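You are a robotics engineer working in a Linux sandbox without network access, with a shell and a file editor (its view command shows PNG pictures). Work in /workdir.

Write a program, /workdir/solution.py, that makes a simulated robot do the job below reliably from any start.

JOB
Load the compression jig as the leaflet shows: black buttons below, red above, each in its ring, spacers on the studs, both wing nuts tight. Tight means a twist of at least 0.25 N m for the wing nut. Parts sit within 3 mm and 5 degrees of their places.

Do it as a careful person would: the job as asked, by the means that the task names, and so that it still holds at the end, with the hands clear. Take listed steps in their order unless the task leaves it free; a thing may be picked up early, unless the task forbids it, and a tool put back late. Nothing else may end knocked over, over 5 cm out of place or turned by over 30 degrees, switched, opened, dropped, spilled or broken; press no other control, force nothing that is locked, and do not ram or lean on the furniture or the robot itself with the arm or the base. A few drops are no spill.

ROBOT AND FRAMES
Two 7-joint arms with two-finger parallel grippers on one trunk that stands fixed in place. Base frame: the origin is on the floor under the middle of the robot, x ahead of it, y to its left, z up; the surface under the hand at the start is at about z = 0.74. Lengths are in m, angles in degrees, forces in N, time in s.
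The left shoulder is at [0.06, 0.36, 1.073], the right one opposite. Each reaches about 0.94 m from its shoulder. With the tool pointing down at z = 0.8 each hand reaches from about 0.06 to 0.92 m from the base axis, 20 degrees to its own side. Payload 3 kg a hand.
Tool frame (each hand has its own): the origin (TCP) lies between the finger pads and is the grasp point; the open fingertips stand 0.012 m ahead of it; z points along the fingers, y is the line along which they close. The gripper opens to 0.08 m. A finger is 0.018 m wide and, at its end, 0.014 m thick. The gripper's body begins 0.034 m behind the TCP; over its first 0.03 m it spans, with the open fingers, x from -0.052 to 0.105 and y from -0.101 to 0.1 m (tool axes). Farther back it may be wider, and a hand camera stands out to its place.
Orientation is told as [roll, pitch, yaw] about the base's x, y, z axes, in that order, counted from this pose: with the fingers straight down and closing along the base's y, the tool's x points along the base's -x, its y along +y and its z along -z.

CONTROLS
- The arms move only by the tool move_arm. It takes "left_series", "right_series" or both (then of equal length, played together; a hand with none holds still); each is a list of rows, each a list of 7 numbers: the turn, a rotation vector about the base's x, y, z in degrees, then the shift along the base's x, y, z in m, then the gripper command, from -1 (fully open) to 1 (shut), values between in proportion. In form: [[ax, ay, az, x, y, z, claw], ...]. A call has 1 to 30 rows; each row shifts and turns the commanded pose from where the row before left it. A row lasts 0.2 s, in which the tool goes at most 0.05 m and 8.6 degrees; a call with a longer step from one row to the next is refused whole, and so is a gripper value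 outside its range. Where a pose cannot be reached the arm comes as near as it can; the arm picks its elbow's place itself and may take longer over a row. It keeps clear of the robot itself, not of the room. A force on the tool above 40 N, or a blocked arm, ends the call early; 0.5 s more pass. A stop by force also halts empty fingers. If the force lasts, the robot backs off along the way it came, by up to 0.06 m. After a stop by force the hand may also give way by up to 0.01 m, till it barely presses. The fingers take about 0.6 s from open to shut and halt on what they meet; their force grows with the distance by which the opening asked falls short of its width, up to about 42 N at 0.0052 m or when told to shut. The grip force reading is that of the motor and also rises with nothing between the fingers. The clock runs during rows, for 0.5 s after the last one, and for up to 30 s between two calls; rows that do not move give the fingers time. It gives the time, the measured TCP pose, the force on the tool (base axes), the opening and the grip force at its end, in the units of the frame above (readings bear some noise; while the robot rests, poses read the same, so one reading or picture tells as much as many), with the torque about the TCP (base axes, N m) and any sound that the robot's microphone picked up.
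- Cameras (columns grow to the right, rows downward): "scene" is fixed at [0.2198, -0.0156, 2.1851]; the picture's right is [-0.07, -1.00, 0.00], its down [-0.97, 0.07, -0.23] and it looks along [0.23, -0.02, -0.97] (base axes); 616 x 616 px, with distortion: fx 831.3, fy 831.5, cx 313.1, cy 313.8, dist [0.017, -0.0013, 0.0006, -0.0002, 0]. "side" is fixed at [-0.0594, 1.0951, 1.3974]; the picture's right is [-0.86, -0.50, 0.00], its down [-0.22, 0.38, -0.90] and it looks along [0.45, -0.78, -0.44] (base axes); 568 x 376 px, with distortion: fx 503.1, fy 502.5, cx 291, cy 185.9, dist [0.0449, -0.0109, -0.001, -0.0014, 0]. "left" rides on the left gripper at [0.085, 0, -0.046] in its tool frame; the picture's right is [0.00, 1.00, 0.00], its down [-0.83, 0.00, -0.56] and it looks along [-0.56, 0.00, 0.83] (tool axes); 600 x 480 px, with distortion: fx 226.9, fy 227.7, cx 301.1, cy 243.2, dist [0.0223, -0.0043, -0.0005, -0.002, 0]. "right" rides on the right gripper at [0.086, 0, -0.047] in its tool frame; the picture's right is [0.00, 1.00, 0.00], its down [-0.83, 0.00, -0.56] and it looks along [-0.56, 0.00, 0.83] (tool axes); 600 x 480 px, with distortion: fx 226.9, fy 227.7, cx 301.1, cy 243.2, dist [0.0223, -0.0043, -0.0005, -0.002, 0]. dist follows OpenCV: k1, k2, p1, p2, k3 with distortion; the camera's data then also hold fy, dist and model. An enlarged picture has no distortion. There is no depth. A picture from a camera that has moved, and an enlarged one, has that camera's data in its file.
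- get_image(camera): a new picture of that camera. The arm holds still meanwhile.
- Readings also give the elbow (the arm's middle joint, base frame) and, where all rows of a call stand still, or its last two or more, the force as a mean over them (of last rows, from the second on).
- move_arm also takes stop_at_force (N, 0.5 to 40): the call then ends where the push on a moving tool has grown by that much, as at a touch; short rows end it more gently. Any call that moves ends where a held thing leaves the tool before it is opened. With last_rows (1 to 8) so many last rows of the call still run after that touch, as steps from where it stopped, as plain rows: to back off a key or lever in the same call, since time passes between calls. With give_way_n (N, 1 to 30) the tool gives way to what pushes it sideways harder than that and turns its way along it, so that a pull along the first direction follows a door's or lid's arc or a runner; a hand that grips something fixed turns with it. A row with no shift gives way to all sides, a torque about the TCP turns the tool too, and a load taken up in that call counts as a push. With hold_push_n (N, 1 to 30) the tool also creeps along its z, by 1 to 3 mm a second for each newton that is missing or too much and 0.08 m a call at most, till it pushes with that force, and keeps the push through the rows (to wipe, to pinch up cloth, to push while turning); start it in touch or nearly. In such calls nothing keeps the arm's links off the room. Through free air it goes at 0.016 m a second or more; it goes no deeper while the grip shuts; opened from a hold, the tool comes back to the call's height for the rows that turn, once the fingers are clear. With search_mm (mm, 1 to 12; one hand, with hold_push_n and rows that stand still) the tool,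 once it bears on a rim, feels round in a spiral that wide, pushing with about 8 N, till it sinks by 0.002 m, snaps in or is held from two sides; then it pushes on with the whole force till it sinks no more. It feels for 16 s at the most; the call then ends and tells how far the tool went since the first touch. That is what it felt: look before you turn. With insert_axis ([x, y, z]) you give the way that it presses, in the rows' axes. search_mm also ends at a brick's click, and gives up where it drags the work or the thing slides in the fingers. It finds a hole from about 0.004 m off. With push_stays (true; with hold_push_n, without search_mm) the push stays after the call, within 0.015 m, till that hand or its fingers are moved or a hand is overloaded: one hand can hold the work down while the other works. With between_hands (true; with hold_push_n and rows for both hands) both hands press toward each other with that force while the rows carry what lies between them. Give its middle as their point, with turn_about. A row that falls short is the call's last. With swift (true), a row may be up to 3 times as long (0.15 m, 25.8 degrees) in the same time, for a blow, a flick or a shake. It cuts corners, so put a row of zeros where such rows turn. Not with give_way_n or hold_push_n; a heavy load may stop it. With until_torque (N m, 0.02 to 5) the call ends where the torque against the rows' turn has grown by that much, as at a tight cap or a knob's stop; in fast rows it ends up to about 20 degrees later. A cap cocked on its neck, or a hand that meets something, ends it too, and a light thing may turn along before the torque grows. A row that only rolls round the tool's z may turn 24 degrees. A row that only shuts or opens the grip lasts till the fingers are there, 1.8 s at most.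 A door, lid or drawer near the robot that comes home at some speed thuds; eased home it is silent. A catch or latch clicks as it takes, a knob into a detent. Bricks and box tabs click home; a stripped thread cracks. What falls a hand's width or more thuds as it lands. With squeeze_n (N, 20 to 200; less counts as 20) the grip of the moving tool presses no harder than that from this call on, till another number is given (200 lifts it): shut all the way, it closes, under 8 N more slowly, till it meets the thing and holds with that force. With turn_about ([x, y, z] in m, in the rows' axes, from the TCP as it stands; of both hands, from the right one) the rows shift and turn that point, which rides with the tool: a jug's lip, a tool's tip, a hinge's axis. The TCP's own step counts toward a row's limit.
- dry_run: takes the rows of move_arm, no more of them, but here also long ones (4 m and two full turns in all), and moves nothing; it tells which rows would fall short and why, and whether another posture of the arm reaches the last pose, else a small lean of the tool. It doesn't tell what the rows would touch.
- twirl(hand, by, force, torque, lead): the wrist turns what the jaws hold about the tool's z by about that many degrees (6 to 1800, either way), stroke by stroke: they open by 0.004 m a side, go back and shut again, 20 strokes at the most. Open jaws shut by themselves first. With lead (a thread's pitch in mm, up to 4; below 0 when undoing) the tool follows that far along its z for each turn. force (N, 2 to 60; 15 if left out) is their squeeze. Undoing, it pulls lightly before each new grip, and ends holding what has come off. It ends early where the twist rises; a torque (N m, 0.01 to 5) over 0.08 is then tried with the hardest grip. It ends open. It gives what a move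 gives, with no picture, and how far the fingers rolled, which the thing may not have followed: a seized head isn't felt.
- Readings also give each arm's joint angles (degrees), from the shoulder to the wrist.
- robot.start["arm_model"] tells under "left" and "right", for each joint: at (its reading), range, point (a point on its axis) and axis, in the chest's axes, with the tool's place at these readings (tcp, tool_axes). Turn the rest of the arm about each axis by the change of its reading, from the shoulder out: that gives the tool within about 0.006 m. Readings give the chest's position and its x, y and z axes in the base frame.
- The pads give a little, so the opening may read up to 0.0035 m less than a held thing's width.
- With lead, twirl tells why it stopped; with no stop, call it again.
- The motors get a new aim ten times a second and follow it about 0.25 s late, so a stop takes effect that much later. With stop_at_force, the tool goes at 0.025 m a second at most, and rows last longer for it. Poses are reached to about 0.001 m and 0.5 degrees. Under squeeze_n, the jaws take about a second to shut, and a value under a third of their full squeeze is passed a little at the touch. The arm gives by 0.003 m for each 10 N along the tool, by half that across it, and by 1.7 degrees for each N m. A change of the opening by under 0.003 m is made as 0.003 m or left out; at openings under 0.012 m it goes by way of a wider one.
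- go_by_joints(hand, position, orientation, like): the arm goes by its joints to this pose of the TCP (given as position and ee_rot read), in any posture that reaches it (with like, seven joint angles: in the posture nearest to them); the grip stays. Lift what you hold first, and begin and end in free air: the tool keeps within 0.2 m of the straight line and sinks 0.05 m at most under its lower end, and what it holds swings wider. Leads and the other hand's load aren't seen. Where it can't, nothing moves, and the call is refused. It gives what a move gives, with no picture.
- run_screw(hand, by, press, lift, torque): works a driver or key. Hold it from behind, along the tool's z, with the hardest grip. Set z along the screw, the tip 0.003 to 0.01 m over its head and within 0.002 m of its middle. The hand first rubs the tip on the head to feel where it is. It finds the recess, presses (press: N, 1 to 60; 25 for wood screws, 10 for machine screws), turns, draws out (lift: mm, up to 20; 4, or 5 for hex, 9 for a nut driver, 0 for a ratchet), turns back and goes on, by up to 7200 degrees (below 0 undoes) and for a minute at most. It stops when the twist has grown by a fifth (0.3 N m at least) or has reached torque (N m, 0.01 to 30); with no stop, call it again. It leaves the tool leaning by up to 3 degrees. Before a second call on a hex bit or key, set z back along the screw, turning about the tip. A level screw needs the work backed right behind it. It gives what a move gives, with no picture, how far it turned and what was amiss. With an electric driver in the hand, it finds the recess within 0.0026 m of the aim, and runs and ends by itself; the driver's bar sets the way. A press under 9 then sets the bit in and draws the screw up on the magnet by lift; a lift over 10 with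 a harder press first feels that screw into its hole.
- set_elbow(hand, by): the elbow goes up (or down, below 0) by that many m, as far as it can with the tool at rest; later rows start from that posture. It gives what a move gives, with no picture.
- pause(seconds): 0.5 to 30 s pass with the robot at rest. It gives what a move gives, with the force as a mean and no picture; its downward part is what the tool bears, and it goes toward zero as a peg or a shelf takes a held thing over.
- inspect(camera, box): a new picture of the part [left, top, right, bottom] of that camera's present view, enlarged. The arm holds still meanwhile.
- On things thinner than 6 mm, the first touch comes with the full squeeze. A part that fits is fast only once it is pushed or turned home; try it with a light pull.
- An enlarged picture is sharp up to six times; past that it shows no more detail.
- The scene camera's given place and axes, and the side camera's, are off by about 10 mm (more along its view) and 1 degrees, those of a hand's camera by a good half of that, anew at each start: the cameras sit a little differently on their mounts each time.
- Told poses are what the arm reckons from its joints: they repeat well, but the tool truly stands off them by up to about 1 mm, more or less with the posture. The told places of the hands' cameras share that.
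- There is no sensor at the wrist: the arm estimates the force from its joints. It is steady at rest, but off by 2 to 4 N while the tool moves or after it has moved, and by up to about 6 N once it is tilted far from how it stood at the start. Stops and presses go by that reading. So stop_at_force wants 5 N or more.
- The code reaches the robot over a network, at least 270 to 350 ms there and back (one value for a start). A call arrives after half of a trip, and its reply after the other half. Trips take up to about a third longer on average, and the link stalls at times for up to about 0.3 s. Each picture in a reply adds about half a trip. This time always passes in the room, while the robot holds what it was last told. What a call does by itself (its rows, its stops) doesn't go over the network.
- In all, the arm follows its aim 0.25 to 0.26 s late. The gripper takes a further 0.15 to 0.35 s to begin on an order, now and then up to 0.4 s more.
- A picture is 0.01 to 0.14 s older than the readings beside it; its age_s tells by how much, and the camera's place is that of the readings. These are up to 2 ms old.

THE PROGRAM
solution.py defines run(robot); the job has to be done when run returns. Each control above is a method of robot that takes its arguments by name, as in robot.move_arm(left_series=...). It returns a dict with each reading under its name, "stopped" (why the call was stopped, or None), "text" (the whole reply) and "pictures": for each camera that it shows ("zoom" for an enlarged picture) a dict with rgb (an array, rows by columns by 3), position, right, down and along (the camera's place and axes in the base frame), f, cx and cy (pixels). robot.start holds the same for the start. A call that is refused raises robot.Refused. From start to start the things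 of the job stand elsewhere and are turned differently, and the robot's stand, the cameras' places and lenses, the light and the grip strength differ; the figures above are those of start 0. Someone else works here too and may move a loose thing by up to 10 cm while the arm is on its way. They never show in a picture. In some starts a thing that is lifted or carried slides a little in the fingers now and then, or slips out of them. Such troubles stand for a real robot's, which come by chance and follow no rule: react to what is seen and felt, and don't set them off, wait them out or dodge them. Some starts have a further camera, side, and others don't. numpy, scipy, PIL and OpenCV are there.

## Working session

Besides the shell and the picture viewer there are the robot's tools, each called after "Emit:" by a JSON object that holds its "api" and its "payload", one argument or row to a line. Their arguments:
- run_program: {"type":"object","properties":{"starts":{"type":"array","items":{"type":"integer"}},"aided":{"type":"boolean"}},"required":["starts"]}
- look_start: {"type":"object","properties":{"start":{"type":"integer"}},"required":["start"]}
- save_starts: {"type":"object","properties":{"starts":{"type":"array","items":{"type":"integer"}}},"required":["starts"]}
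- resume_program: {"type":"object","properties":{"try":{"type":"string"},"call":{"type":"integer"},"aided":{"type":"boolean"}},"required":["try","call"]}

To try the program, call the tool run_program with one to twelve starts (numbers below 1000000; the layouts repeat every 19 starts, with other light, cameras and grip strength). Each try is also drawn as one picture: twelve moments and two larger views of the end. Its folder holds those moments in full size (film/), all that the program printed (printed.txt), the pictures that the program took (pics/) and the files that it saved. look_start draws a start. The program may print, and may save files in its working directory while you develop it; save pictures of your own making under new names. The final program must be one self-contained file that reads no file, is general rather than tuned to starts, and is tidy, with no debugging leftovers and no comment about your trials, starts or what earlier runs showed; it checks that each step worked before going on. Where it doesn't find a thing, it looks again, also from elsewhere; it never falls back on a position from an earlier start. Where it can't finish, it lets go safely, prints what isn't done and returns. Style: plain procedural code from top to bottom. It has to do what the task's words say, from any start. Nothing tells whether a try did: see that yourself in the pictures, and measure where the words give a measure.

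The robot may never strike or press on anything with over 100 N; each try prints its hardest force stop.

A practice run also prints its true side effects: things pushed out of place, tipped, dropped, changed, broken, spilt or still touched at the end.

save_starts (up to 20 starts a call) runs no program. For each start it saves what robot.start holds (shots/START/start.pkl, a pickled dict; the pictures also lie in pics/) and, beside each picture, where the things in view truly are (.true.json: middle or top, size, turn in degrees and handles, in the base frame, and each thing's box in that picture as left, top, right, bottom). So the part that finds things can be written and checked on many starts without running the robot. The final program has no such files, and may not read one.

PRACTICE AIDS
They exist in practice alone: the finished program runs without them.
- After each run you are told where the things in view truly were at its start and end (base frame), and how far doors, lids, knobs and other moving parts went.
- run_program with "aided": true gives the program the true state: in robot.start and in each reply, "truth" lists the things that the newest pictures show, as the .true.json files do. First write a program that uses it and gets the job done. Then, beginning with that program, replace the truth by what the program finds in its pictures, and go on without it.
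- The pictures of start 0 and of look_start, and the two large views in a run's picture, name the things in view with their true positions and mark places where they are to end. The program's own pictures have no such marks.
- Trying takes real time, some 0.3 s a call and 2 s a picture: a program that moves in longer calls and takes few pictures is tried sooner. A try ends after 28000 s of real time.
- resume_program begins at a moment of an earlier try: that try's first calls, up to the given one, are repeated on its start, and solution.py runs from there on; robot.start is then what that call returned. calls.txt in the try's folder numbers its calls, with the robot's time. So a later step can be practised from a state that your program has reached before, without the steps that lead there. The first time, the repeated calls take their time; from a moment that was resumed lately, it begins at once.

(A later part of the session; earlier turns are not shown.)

```bash
cd /workdir; cat > dev/cams.py <<'E'
import pickle, numpy as np
from scipy.spatial.transform import Rotation as Ro
R0=np.diag([-1.,1,-1])
np.set_printoptions(precision=4,suppress=True,linewidth=200)
for s in range(19):
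    st=pickle.load(open(f'shots/{s}/start.pkl','rb'))
    for h in ['left','right']:
        p=st['pictures'][h]; R=Ro.from_euler('xyz',st[h+'_ee_rot'],degrees=True).as_matrix()@R0
        print(s,h,R.T@(p['position']-st[h+'_position']),R.T@p['right'],R.T@p['along'],p['f'],p['fy'],p['cx'],p['cy'],p['dist'])
E
python3 dev/cams.py
```

```text
0 left [ 0.0845  0.0009 -0.0465] [0.0015 1.     0.0009] [-0.5634  0.0001  0.8261] 226.9 227.7 301.1 243.2 [ 0.0223 -0.0043 -0.0005 -0.002   0.    ]
0 right [ 0.0857 -0.0002 -0.0477] [ 0.0018  1.     -0.0006] [-0.5634  0.0014  0.8262] 226.9 227.7 301.1 243.2 [ 0.0223 -0.0043 -0.0005 -0.002   0.    ]
1 left [ 0.0849 -0.001  -0.048 ] [-0.0002  1.      0.0012] [-0.5627 -0.0011  0.8266] 226.9 227.7 301.1 243.2 [ 0.0223 -0.0043 -0.0005 -0.002   0.    ]
1 right [ 0.0863  0.     -0.0483] [0.0008 1.     0.0008] [-0.5629 -0.0003  0.8265] 226.9 227.7 301.1 243.2 [ 0.0223 -0.0043 -0.0005 -0.002   0.    ]
2 left [ 0.0851  0.001  -0.048 ] [0.0001 1.     0.0022] [-0.5612 -0.0017  0.8277] 226.9 227.7 301.1 243.2 [ 0.0223 -0.0043 -0.0005 -0.002   0.    ]
2 right [ 0.0858 -0.0004 -0.048 ] [0.0015 1.     0.0012] [-0.5609 -0.0002  0.8279] 226.9 227.7 301.1 243.2 [ 0.0223 -0.0043 -0.0005 -0.002   0.    ]
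3 left [ 0.0869 -0.0007 -0.0481] [0.     1.     0.0005] [-0.5614 -0.0004  0.8276] 226.9 227.7 301.1 243.2 [ 0.0223 -0.0043 -0.0005 -0.002   0.    ]
3 right [ 0.0851  0.0002 -0.0483] [0.0007 1.     0.0004] [-0.5622  0.0001  0.827 ] 226.9 227.7 301.1 243.2 [ 0.0223 -0.0043 -0.0005 -0.002   0.    ]
4 left [ 0.0865 -0.0013 -0.048 ] [-0.0014  1.      0.0007] [-0.5634 -0.0013  0.8263] 226.9 227.7 301.1 243.2 [ 0.0223 -0.0043 -0.0005 -0.002   0.    ]
4 right [ 0.0857  0.0007 -0.0483] [-0.0017  1.      0.0006] [-0.5635 -0.0014  0.8261] 226.9 227.7 301.1 243.2 [ 0.0223 -0.0043 -0.0005 -0.002   0.    ]
5 left [ 0.0894 -0.0002 -0.0466] [ 0.0011  1.     -0.0017] [-0.5626  0.002   0.8267] 226.9 227.7 301.1 243.2 [ 0.0223 -0.0043 -0.0005 -0.002   0.    ]
5 right [ 0.0856  0.     -0.0483] [ 0.0012  1.     -0.0013] [-0.5623  0.0017  0.8269] 226.9 227.7 301.1 243.2 [ 0.0223 -0.0043 -0.0005 -0.002   0.    ]
6 left [ 0.0842  0.0001 -0.0481] [-0.0008  1.     -0.0003] [-0.5631 -0.0002  0.8264] 226.9 227.7 301.1 243.2 [ 0.0223 -0.0043 -0.0005 -0.002   0.    ]
6 right [ 0.0863 -0.0001 -0.048 ] [-0.0014  1.      0.0007] [-0.5625 -0.0013  0.8268] 226.9 227.7 301.1 243.2 [ 0.0223 -0.0043 -0.0005 -0.002   0.    ]
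7 left [ 0.086   0.0016 -0.0481] [0.0006 1.     0.001 ] [-0.5641 -0.0004  0.8258] 226.9 227.7 301.1 243.2 [ 0.0223 -0.0043 -0.0005 -0.002   0.    ]
7 right [ 0.0854 -0.0003 -0.0481] [0.0012 1.     0.001 ] [-0.5632 -0.0001  0.8263] 226.9 227.7 301.1 243.2 [ 0.0223 -0.0043 -0.0005 -0.002   0.    ]
8 left [ 0.0847  0.0006 -0.0479] [-0.0015  1.      0.0009] [-0.5623 -0.0015  0.8269] 226.9 227.7 301.1 243.2 [ 0.0223 -0.0043 -0.0005 -0.002   0.    ]
8 right [ 0.0861 -0.0002 -0.048 ] [-0.0012  1.      0.0005] [-0.5621 -0.001   0.827 ] 226.9 227.7 301.1 243.2 [ 0.0223 -0.0043 -0.0005 -0.002   0.    ]
9 left [ 0.0845  0.001  -0.0479] [-0.0015  1.      0.0008] [-0.5627 -0.0015  0.8266] 226.9 227.7 301.1 243.2 [ 0.0223 -0.0043 -0.0005 -0.002   0.    ]
9 right [ 0.086  -0.0002 -0.0484] [-0.0009  1.      0.0009] [-0.5628 -0.0013  0.8266] 226.9 227.7 301.1 243.2 [ 0.0223 -0.0043 -0.0005 -0.002   0.    ]
10 left [ 0.0854  0.0012 -0.048 ] [-0.0002  1.      0.0013] [-0.5631 -0.0012  0.8264] 226.9 227.7 301.1 243.2 [ 0.0223 -0.0043 -0.0005 -0.002   0.    ]
10 right [ 0.0857 -0.0003 -0.048 ] [0.0001 1.     0.0018] [-0.5626 -0.0015  0.8268] 226.9 227.7 301.1 243.2 [ 0.0223 -0.0043 -0.0005 -0.002   0.    ]
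11 left [ 0.084  -0.0013 -0.046 ] [-0.0021  1.      0.0001] [-0.562  -0.0014  0.8271] 226.9 227.7 301.1 243.2 [ 0.0223 -0.0043 -0.0005 -0.002   0.    ]
11 right [ 0.0859  0.0003 -0.0483] [-0.0011  1.     -0.001 ] [-0.5621  0.0003  0.8272] 226.9 227.7 301.1 243.2 [ 0.0223 -0.0043 -0.0005 -0.002   0.    ]
12 left [ 0.0855 -0.0013 -0.0478] [-0.0004  1.      0.0017] [-0.5618 -0.0017  0.8273] 226.9 227.7 301.1 243.2 [ 0.0223 -0.0043 -0.0005 -0.002   0.    ]
12 right [ 0.086   0.0003 -0.048 ] [-0.0004  1.      0.0013] [-0.5615 -0.0013  0.8275] 226.9 227.7 301.1 243.2 [ 0.0223 -0.0043 -0.0005 -0.002   0.    ]
13 left [ 0.0859  0.0012 -0.0476] [0.0009 1.     0.0012] [-0.5633 -0.0005  0.8263] 226.9 227.7 301.1 243.2 [ 0.0223 -0.0043 -0.0005 -0.002   0.    ]
13 right [ 0.0856 -0.0003 -0.0482] [0.0005 1.     0.0007] [-0.5629 -0.0003  0.8265] 226.9 227.7 301.1 243.2 [ 0.0223 -0.0043 -0.0005 -0.002   0.    ]
14 left [ 0.0845 -0.0004 -0.048 ] [ 0.0021  1.     -0.0013] [-0.5621  0.0022  0.827 ] 226.9 227.7 301.1 243.2 [ 0.0223 -0.0043 -0.0005 -0.002   0.    ]
14 right [ 0.0863  0.0002 -0.0482] [ 0.0004  1.     -0.0015] [-0.5621  0.0014  0.8271] 226.9 227.7 301.1 243.2 [ 0.0223 -0.0043 -0.0005 -0.002   0.    ]
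15 left [ 0.0852 -0.0016 -0.048 ] [ 0.0004  1.     -0.0002] [-0.5617  0.0004  0.8274] 226.9 227.7 301.1 243.2 [ 0.0223 -0.0043 -0.0005 -0.002   0.    ]
15 right [ 0.0861 -0.     -0.0481] [0.0004 1.     0.0001] [-0.5614  0.0001  0.8276] 226.9 227.7 301.1 243.2 [ 0.0223 -0.0043 -0.0005 -0.002   0.    ]
16 left [ 0.0853 -0.0015 -0.0478] [ 0.0014  1.     -0.0001] [-0.5623  0.0009  0.8269] 226.9 227.7 301.1 243.2 [ 0.0223 -0.0043 -0.0005 -0.002   0.    ]
16 right [ 0.0861  0.0003 -0.0479] [ 0.0014  1.     -0.0003] [-0.5628  0.0009  0.8265] 226.9 227.7 301.1 243.2 [ 0.0223 -0.0043 -0.0005 -0.002   0.    ]
17 left [ 0.0864  0.0014 -0.0478] [ 0.0016  1.     -0.0004] [-0.5623  0.0012  0.827 ] 226.9 227.7 301.1 243.2 [ 0.0223 -0.0043 -0.0005 -0.002   0.    ]
17 right [ 0.0856 -0.0001 -0.0482] [ 0.0017  1.     -0.0005] [-0.5622  0.0014  0.827 ] 226.9 227.7 301.1 243.2 [ 0.0223 -0.0043 -0.0005 -0.002   0.    ]
18 left [ 0.0866  0.0005 -0.0476] [-0.0001  1.     -0.001 ] [-0.5618  0.0009  0.8272] 226.9 227.7 301.1 243.2 [ 0.0223 -0.0043 -0.0005 -0.002   0.    ]
18 right [ 0.0852 -0.0003 -0.0482] [ 0.0009  1.     -0.0017] [-0.5618  0.0019  0.8272] 226.9 227.7 301.1 243.2 [ 0.0223 -0.0043 -0.0005 -0.002   0.    ]
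```

```bash
cd /workdir/runs/002_start15/pics; python3 -c "
import cv2,numpy as np
a=[cv2.imread(f'00{i}_zoom.png') for i in (2,3,4,5)]
cv2.imwrite('/workdir/dev/v.png',np.vstack([np.hstack(a[:2]),np.hstack(a[2:])]))
"; head -c 2500 ../printed.txt | tail -c 1900
```

```text
wn': array([-0.9648, -0.0377, -0.2602]), 'along': array([ 0.26  ,  0.0102, -0.9656]), 'f': 1276.3, 'cx': 175.1, 'cy': 626.2, 'age_s': 0.098} (616, 616, 3)
taken dict_keys(['stopped', 'text', 'taken', 'pictures']) dict_keys(['left'])
clock: 4.0
left_position: [0.6357, 0.2726, 1.0131]
left_ee_rot: [0.0, 0.2, 0.0]
left_ft_force: [-0.3, 0.6, -0.7]
left_moment: [0.0, -0.09, -0.08]
left_width: 0.08
left_finger_force: 0.0
left_joint angles: [2.8, 9.4, 6.1, 115.4, -1.2, 55.5, 9.4]
left_elbow: [0.1919, 0.3452, 1.371]
right_position: [0.5476, -0.1742, 1.0047]
right_ee_rot: [0.0, -0.1, 0.1]
right_ft_force: [0.8, 0.2, -0.4]
right_moment: [0.11, 0.0, 0.04]
right_width: 0.08
right_finger_force: 0.1
right_joint angles: [14.8, 0.1, 6.1, 128.8, -0.1, 50.9, 20.8]
right_elbow: [0.138, -0.3298, 1.3889]
left joints allow a turn about the tool's z of: [220.0, -110.0]
chest position: [-0.0005, -0.0001, 1.0732]
chest axes: [[1.0, 0.0, 0.0004], [0.0, 1.0, 0.0001], [-0.0004, -0.0001, 1.0]] dict_keys(['stopped', 'text', 'clock', 'left_position', 'left_ee_rot', 'left_ft_force', 'left_moment', 'left_width', 'left_finger_force', 'left_joint angles', 'left_elbow', 'right_position', 'right_ee_rot', 'right_ft_force', 'right_moment', 'right_width', 'right_finger_force', 'right_joint angles', 'right_elbow', "left joints allow a turn about the tool's z of", 'chest position', 'chest axes', 'pictures']) dict_keys([])
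{'position': array([0.5501, 0.2707, 1.0606]), 'right': array([-2.e-04,  1.e+00,  1.e-04]), 'down': array([8.278e-01, 2.000e-04, 5.610e-01]), 'along': array([ 5.610e-01,  2.000e-04, -8.278e-01]), 'f': 458.1, 'cx': 300.9, 'cy': 383.7, 'age_s': 0.018} (479, 600, 3)
{'position': array([0.55  , 0.2706, 1.0606]), 'right': array([-2.e-04,  1.e+00, -1.e-04]), 'down': array([8.273e-01, 3.000e-04, 5.617e-01]), 'along': array([ 0.5617, -0.    , -0.8273]), 'f': 1363.7, 'cx': 306.0, 'cy': 556.6, 'age_s': 
```

View /workdir/dev/v.png

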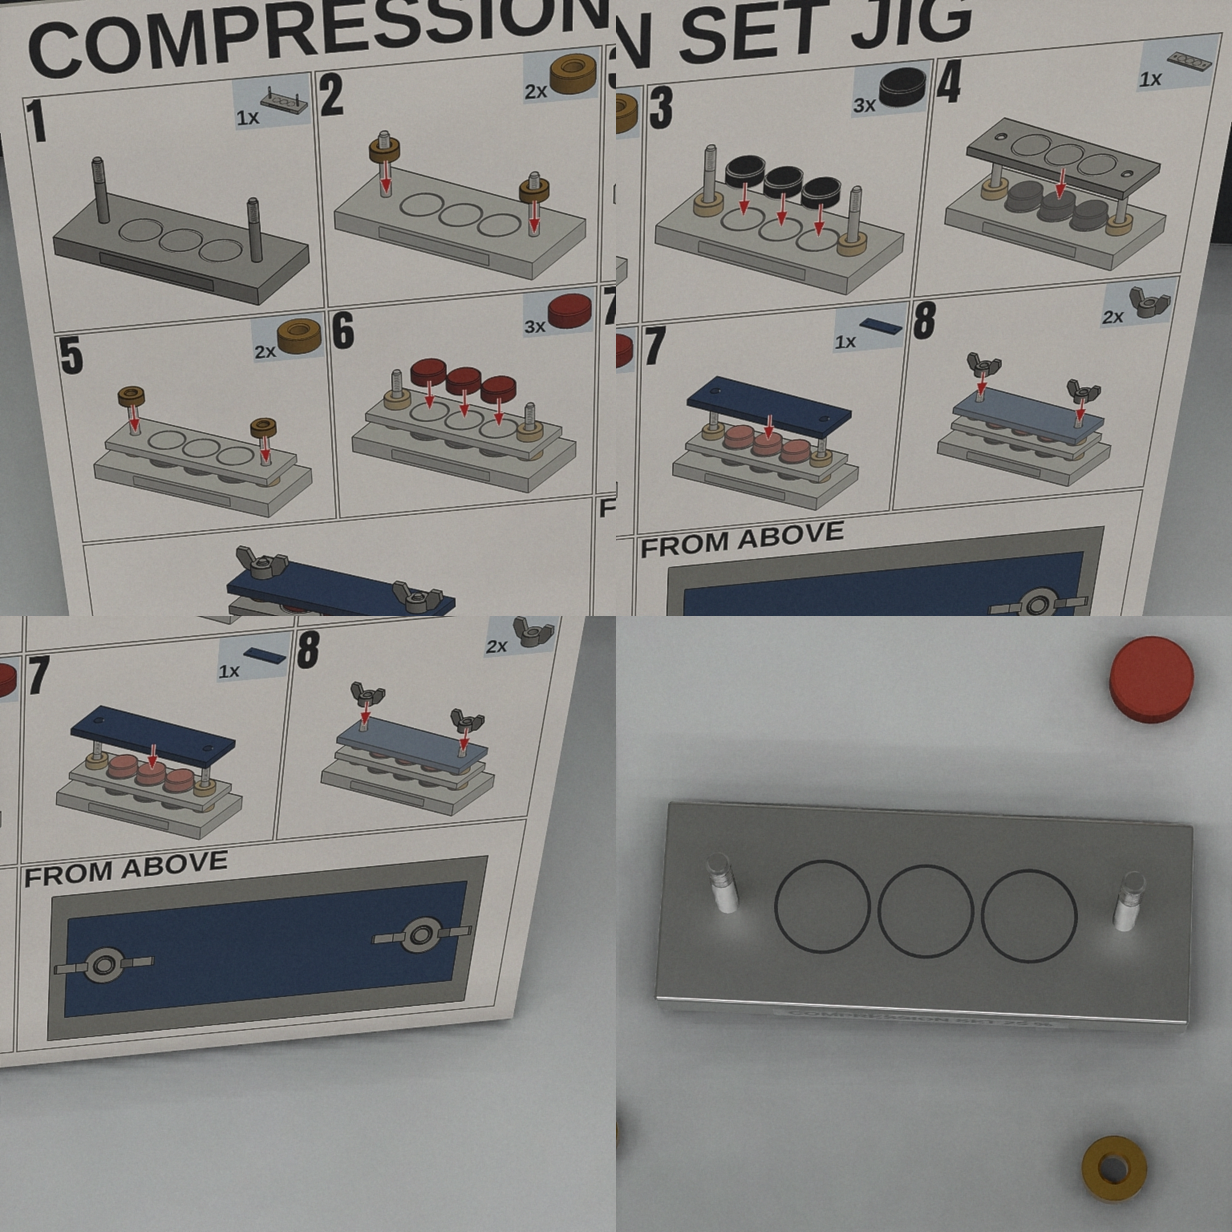

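View /workdir/runs/002_start15/pics/009_zoom.png

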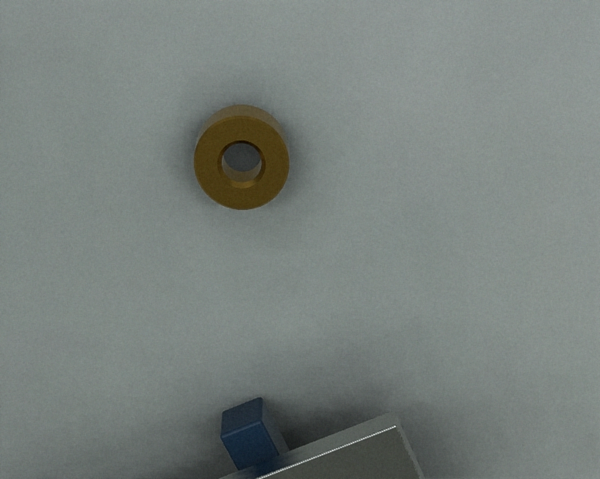

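```bash
cd /workdir
cat > dev/base.py <<'E'
import numpy as np, cv2, pickle, time
from scipy.spatial.transform import Rotation as Ro
np.set_printoptions(precision=4,suppress=True,linewidth=200)
R0=np.diag([-1.,1,-1])
def rot(v): return Ro.from_rotvec(np.radians(v)).as_matrix()
def toolR(yaw,tilt=0,roll=0):
    # tilt>0: camera up
    return rot([0,0,yaw])@rot([0,tilt,0])@rot([roll,0,0])@R0
class Bot:
    def __init__(s,robot):
        s.r=robot; s.last=robot.start; s.claw={'left':-1,'right':-1}; s.log=[]
    def pose(s,h):
        return np.array(s.last[h+'_position']),Ro.from_euler('xyz',s.last[h+'_ee_rot'],degrees=True).as_matrix()@R0
    def call(s,name,**k):
        r=getattr(s.r,name)(**k)
        if 'left_position' in r: s.last=r
        return r
    def go(s,h,p,R=None,claw=None,v=0.04,w=8,still=0,**k):
        p0,Rc=s.pose(h)
        if R is None: R=Rc
        if claw is not None: s.claw[h]=claw
        d=np.array(p)-p0; a=np.degrees(Ro.from_matrix(R@Rc.T).as_rotvec())
        n=int(max(1,np.ceil(np.linalg.norm(d)/v),np.ceil(np.linalg.norm(a)/w)))
        rows=[[*map(float,a/n),*map(float,d/n),s.claw[h]]]*n+[[0,0,0,0,0,0,s.claw[h]]]*still
        for i in range(0,len(rows),30):
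            r=s.call('move_arm',**{h+'_series':rows[i:i+30]},**k)
            if r['stopped']: print('STOPPED',r['stopped']); break
        return r
    def grip(s,h,c,**k):
        s.claw[h]=c
        return s.call('move_arm',**{h+'_series':[[0,0,0,0,0,0,c]]*2},**k)
    def show(s,h,tag=''):
        r=s.last
        print(tag,r['clock'],r[h+'_position'],r[h+'_ee_rot'],'F',r[h+'_ft_force'],'M',r[h+'_moment'],'w',r[h+'_width'],r[h+'_finger_force'],r['stopped'])
    def zoom(s,h,P,half,tag=None,cam=None):
        # box about the point P (told camera), half in px
        if cam is None:
            p,R=s.pose(h); st=s.r.start; c=st['pictures'][h]
            Rs=Ro.from_euler('xyz',st[h+'_ee_rot'],degrees=True).as_matrix()@R0
            M=R@Rs.T
            cam=dict(c,position=p+M@(c['position']-st[h+'_position']),right=M@c['right'],down=M@c['down'],along=M@c['along'])
        H,W=cam['rgb'].shape[:2]
        d=np.array(P)-cam['position']; u=cam['cx']+cam['f']*(d@cam['right'])/(d@cam['along']); v=cam['cy']+cam['f']*(d@cam['down'])/(d@cam['along'])
        hv=half*H/W
        u=np.clip(u,half,W-half); v=np.clip(v,hv,H-hv)
        r=s.call('inspect',camera=h,box=[int(u-half),int(v-hv),int(u-half)+int(2*half),int(v-hv)+int(2*hv)])
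        pic=r['pictures']['zoom']; s.log.append(dict(pic,tag=tag,hand=h,read={k:v for k,v in s.last.items() if k not in('pictures','text')}))
        return pic
    def full(s,h,tag=None):
        pic=s.call('get_image',camera=h)['pictures'][h]; s.log.append(dict(pic,tag=tag,hand=h,read={k:v for k,v in s.last.items() if k not in('pictures','text')}))
        return pic
    def save(s,name='log.pkl'):
        pickle.dump(s.log,open(name,'wb'))
E
cat > dev/e1.py <<'E'
def run(robot):
    b=Bot(robot)
    J=np.array([0.568,0,0.752])
    b.go('left',[0.5,0.4,1.05])
    cam=np.array([0.085,0,-0.048])
    al=np.array([-0.562,0,0.827])
    def view(h,P,dist,yaw,tilt,half,tag,off=0):
        R=toolR(yaw,tilt); a=Ro.from_rotvec([0,np.radians(off),0]).apply(al)
        p=np.array(P)-R@(cam+dist*a)
        b.go(h,p,R,still=3); b.show(h,tag); print(b.last[h+'_joint angles'], p)
        b.zoom(h,P,half,tag)
    for yaw,tilt,dist,off in [(0,0,0.22,0),(0,20,0.22,0),(0,-15,0.25,0),(45,0,0.22,15),(90,0,0.22,0),(-45,0,0.22,15),(-90,0,0.22,0),(-90,0,0.2,33),(0,0,0.2,33),(90,0,0.2,33),(0,0,0.35,0)]:
        view('right',J,dist,yaw,tilt,100*0.25/dist,'jig',off)
    view('right',[0.568,-0.068,0.80],0.15,0,-10,50,'stud',-10)
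    view('right',[0.568,-0.068,0.80],0.15,0,0,50,'stud',30)
    N=[0.481,-0.205,0.75]
    view('right',N,0.14,0,0,50,'nut',30)
    view('right',N,0.14,40,0,50,'nut',-5)
    view('right',N,0.14,-50,0,50,'nut',-5)
    view('right',N,0.14,40,-20,50,'nut',-10)
    b.go('right',[0.5,-0.2,1.0],toolR(0),still=2)
    p,R=b.pose('right')
    b.zoom('right',p,150,'fingers')
    b.grip('right',0); b.zoom('right',p,100,'fingers')
    b.grip('right',1); b.zoom('right',p,50,'fingers')
    b.grip('right',-1)
    # the other gripper from the side
    b.go('right',[0.55,-0.12,0.95],toolR(0),still=2)
    b.go('left',[0.55,0.2,1.0],toolR(-90,-40),still=2); b.show('left')
    b.zoom('left',[0.53,-0.12,1.0],90,'hand')
    b.go('right',[0.55,-0.12,0.95],toolR(-90),still=2)
    b.zoom('left',[0.55,-0.12,1.0],90,'hand')
    b.go('right',[0.5,-0.3,1.05],toolR(0))
    b.go('left',[0.5,0.3,1.0],toolR(0))
    view('left',[0.59,0.24,0.76],0.2,-18,0,130,'plates',20)
    view('left',[0.554-0.068*np.cos(np.radians(72)),0.252-0.068*np.sin(np.radians(72)),0.76],0.14,-18,0,50,'hole',20)
    view('left',[0.436,0.317,0.745],0.12,0,0,50,'spacer',30)
    b.save()
E
cat dev/base.py dev/e1.py > solution.py
```

```text
(no output)
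```

Emit:
{"api": "run_program", "payload": {
  "starts": [0]
}}

```text
start 0: the program ran to its end; ended at 100 s after 55 calls; force stops 0; side effects: none; picture: runs/003_start0/film.png
truly, at the start (base frame, m): compression jig middle [0.568, 0.0, 0.776], turned -90.0 degrees; spacer ring middle [0.652, 0.491, 0.745], turned -90.0 degrees; spacer ring middle [0.471, 0.454, 0.745], turned 112.0 degrees; rubber button middle [0.476, -0.139, 0.746], turned 69.0 degrees; rubber button middle [0.443, 0.035, 0.746], turned 162.0 degrees; rubber button middle [0.564, -0.408, 0.746], turned -111.0 degrees; middle plate middle [0.554, 0.252, 0.758], turned -108.0 degrees; spacer ring middle [0.436, 0.317, 0.745], turned -177.0 degrees; spacer ring middle [0.698, 0.102, 0.745], turned -150.0 degrees; rubber button middle [0.705, 0.053, 0.746], turned 174.0 degrees; rubber button middle [0.624, -0.404, 0.746], turned 157.0 degrees; rubber button middle [0.653, -0.019, 0.746], turned 79.0 degrees; top plate middle [0.63, 0.228, 0.758], turned -108.0 degrees; wing nut middle [0.481, -0.205, 0.75], turned -50.0 degrees; wing nut middle [0.655, -0.102, 0.75], turned 50.0 degrees; plate rest middle [0.592, 0.24, 0.747], turned -108.0 degrees
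truly, at the end (base frame, m): compression jig middle [0.568, 0.0, 0.776], turned -90.0 degrees; spacer ring middle [0.652, 0.491, 0.745], turned -90.0 degrees; spacer ring middle [0.471, 0.454, 0.745], turned 112.0 degrees; rubber button middle [0.476, -0.139, 0.746], turned 69.0 degrees; rubber button middle [0.443, 0.035, 0.746], turned 162.0 degrees; rubber button middle [0.564, -0.408, 0.746], turned -111.0 degrees; middle plate middle [0.554, 0.252, 0.758], turned -108.0 degrees; spacer ring middle [0.436, 0.317, 0.745], turned -177.0 degrees; spacer ring middle [0.698, 0.102, 0.745], turned -150.0 degrees; rubber button middle [0.705, 0.053, 0.746], turned 174.0 degrees; rubber button middle [0.624, -0.404, 0.746], turned 157.0 degrees; rubber button middle [0.653, -0.019, 0.746], turned 79.0 degrees; top plate middle [0.63, 0.228, 0.758], turned -108.0 degrees; wing nut middle [0.481, -0.205, 0.75], turned -50.0 degrees; wing nut middle [0.655, -0.102, 0.75], turned 50.0 degrees; plate rest middle [0.592, 0.24, 0.747], turned -108.0 degrees
one
[57.5, 31.7, -21.2, 104.9, 15.0, 46.1, 118.6] [0.568  0.0386 0.8859]
jig 28.1 [0.568, -0.0812, 0.9035] [-0.3, -0.1, -90.3] F [-2.0, -0.2, -0.6] M [0.15, -0.18, 0.19] w 0.08 0.0 None
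[53.2, 20.3, -25.0, 120.3, 12.7, 42.1, 110.4] [ 0.568  -0.0808  0.9039]
jig 32.6 [0.6482, 0.0005, 0.9034] [0.4, -0.1, 0.2] F [-1.1, -0.9, -0.4] M [0.19, -0.17, 0.05] w 0.08 0.0 None
[36.8, 35.2, -6.3, 93.4, 5.0, 51.3, 28.3] [0.6488 0.     0.9039]
jig 37.2 [0.5679, 0.0808, 0.9035] [-0.3, 0.1, 89.9] F [0.3, -1.6, 1.5] M [0.37, -0.02, -0.03] w 0.08 0.1 None
[32.2, 32.6, 10.1, 98.1, -7.5, 49.7, -44.3] [0.568  0.0808 0.9039]
jig 41.6 [0.4561, 0.0005, 0.994] [0.2, 0.1, 0.0] F [0.4, 0.7, 0.5] M [0.1, 0.08, 0.01] w 0.08 0.1 None
[40.3, 3.2, 1.9, 126.7, 0.2, 50.1, 42.1] [0.4563 0.     0.9934]
stud 44.9 [0.5385, -0.0676, 0.8543] [-0.1, -10.0, 0.1] F [-0.4, 0.4, 0.0] M [0.04, 0.05, -0.02] w 0.08 0.0 None
[38.6, 20.1, -6.7, 131.0, -8.7, 20.9, 40.2] [ 0.5384 -0.068   0.8552]
stud 47.5 [0.6417, -0.068, 0.9021] [-0.1, -0.1, -0.1] F [-0.4, 1.7, -0.6] M [0.05, 0.0, 0.05] w 0.08 0.0 None
[28.5, 29.0, -2.0, 103.9, 1.1, 47.2, 26.1] [ 0.642  -0.068   0.9016]
nut 50.5 [0.5559, -0.205, 0.8418] [-0.1, -0.1, -0.1] F [-0.8, 1.4, 0.5] M [0.03, -0.12, -0.04] w 0.08 0.1 None
[21.4, 18.1, -3.8, 133.6, 2.1, 28.3, 16.0] [ 0.5558 -0.205   0.8416]
nut 53.9 [0.4788, -0.2076, 0.8107] [-0.1, 0.1, 40.1] F [-0.1, 0.9, 0.0] M [-0.02, -0.11, 0.0] w 0.08 0.1 None
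[15.7, 14.9, 3.7, 147.1, -3.4, 18.1, -17.6] [ 0.4783 -0.2072  0.8105]
nut 58.3 [0.479, -0.2025, 0.8108] [0.2, 0.0, -50.0] F [0.2, 0.1, -1.6] M [-0.02, 0.16, -0.06] w 0.08 0.1 None
[33.9, 15.4, -11.6, 146.8, 9.8, 18.2, 63.4] [ 0.4788 -0.2023  0.8105]
nut 62.7 [0.4583, -0.2242, 0.7951] [0.2, -19.8, 39.9] F [1.3, 0.2, -0.4] M [0.1, 0.12, 0.04] w 0.08 0.0 None
[0.6, 20.4, 7.3, 157.9, -29.5, -16.9, -3.3] [ 0.4582 -0.2241  0.7949]
 79.2 [0.5496, 0.2001, 1.0005] [0.1, -40.0, -90.1] F [1.3, -2.9, -0.8] M [0.23, 0.34, -0.38] w 0.08 0.2 None
plates 93.6 [0.6235, 0.2289, 0.9055] [0.2, -0.1, -18.3] F [-0.4, -1.6, -0.2] M [0.2, -0.09, -0.13] w 0.08 0.1 None
[7.4, 18.1, 5.9, 121.0, -3.0, 40.9, -3.1] [0.6242 0.2289 0.9059]
hole 96.3 [0.5815, 0.172, 0.8476] [-0.2, -0.1, -17.7] F [0.1, -0.1, -0.4] M [-0.02, -0.16, -0.17] w 0.08 0.3 None
[12.4, 21.7, 7.1, 126.5, -4.5, 31.9, 5.1] [0.5812 0.1717 0.8477]
spacer 99.4 [0.5116, 0.3172, 0.8169] [0.2, 0.1, -0.3] F [0.3, -1.8, 0.0] M [0.28, 0.11, -0.11] w 0.08 0.0 None
[4.4, 14.6, 0.9, 145.8, -1.1, 19.7, 6.1] [0.5122 0.317  0.8167]
```

```bash
cd /workdir; ls runs/003_start0; cat > dev/sheet.py <<'E'
import sys,cv2,numpy as np,pickle
def sheet(ims,out,cols=3,scale=1.0):
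    ims=[cv2.resize(i,(int(600*scale),int(480*scale)),interpolation=cv2.INTER_AREA) for i in ims]
    while len(ims)%cols: ims.append(np.zeros_like(ims[0]))
    cv2.imwrite(out,np.vstack([np.hstack(ims[k:k+cols]) for k in range(0,len(ims),cols)]))
if __name__=='__main__':
    log=pickle.load(open(sys.argv[1],'rb')); idx=eval(sys.argv[2]); ims=[]
    for i in idx:
        im=log[i]['rgb'][:,:,::-1].copy(); cv2.putText(im,f"{i} {log[i].get('tag')}",(5,20),0,0.6,(0,255,255),1); ims.append(im)
    sheet(ims,'/workdir/dev/v.png',int(sys.argv[3]) if len(sys.argv)>3 else 3,float(sys.argv[4]) if len(sys.argv)>4 else 1)
E
python3 dev/sheet.py runs/003_start0/log.pkl "range(12)" 4 0.7; cp dev/v.png dev/v1.png; python3 dev/sheet.py runs/003_start0/log.pkl "[11,12,13,14,15,16]" 3; cp dev/v.png dev/v2.png;  python3 dev/sheet.py runs/003_start0/log.pkl "range(17,25)" 3
```

```text
calls.txt
film
film.png
log.pkl
pics
printed.txt
solution.py
```

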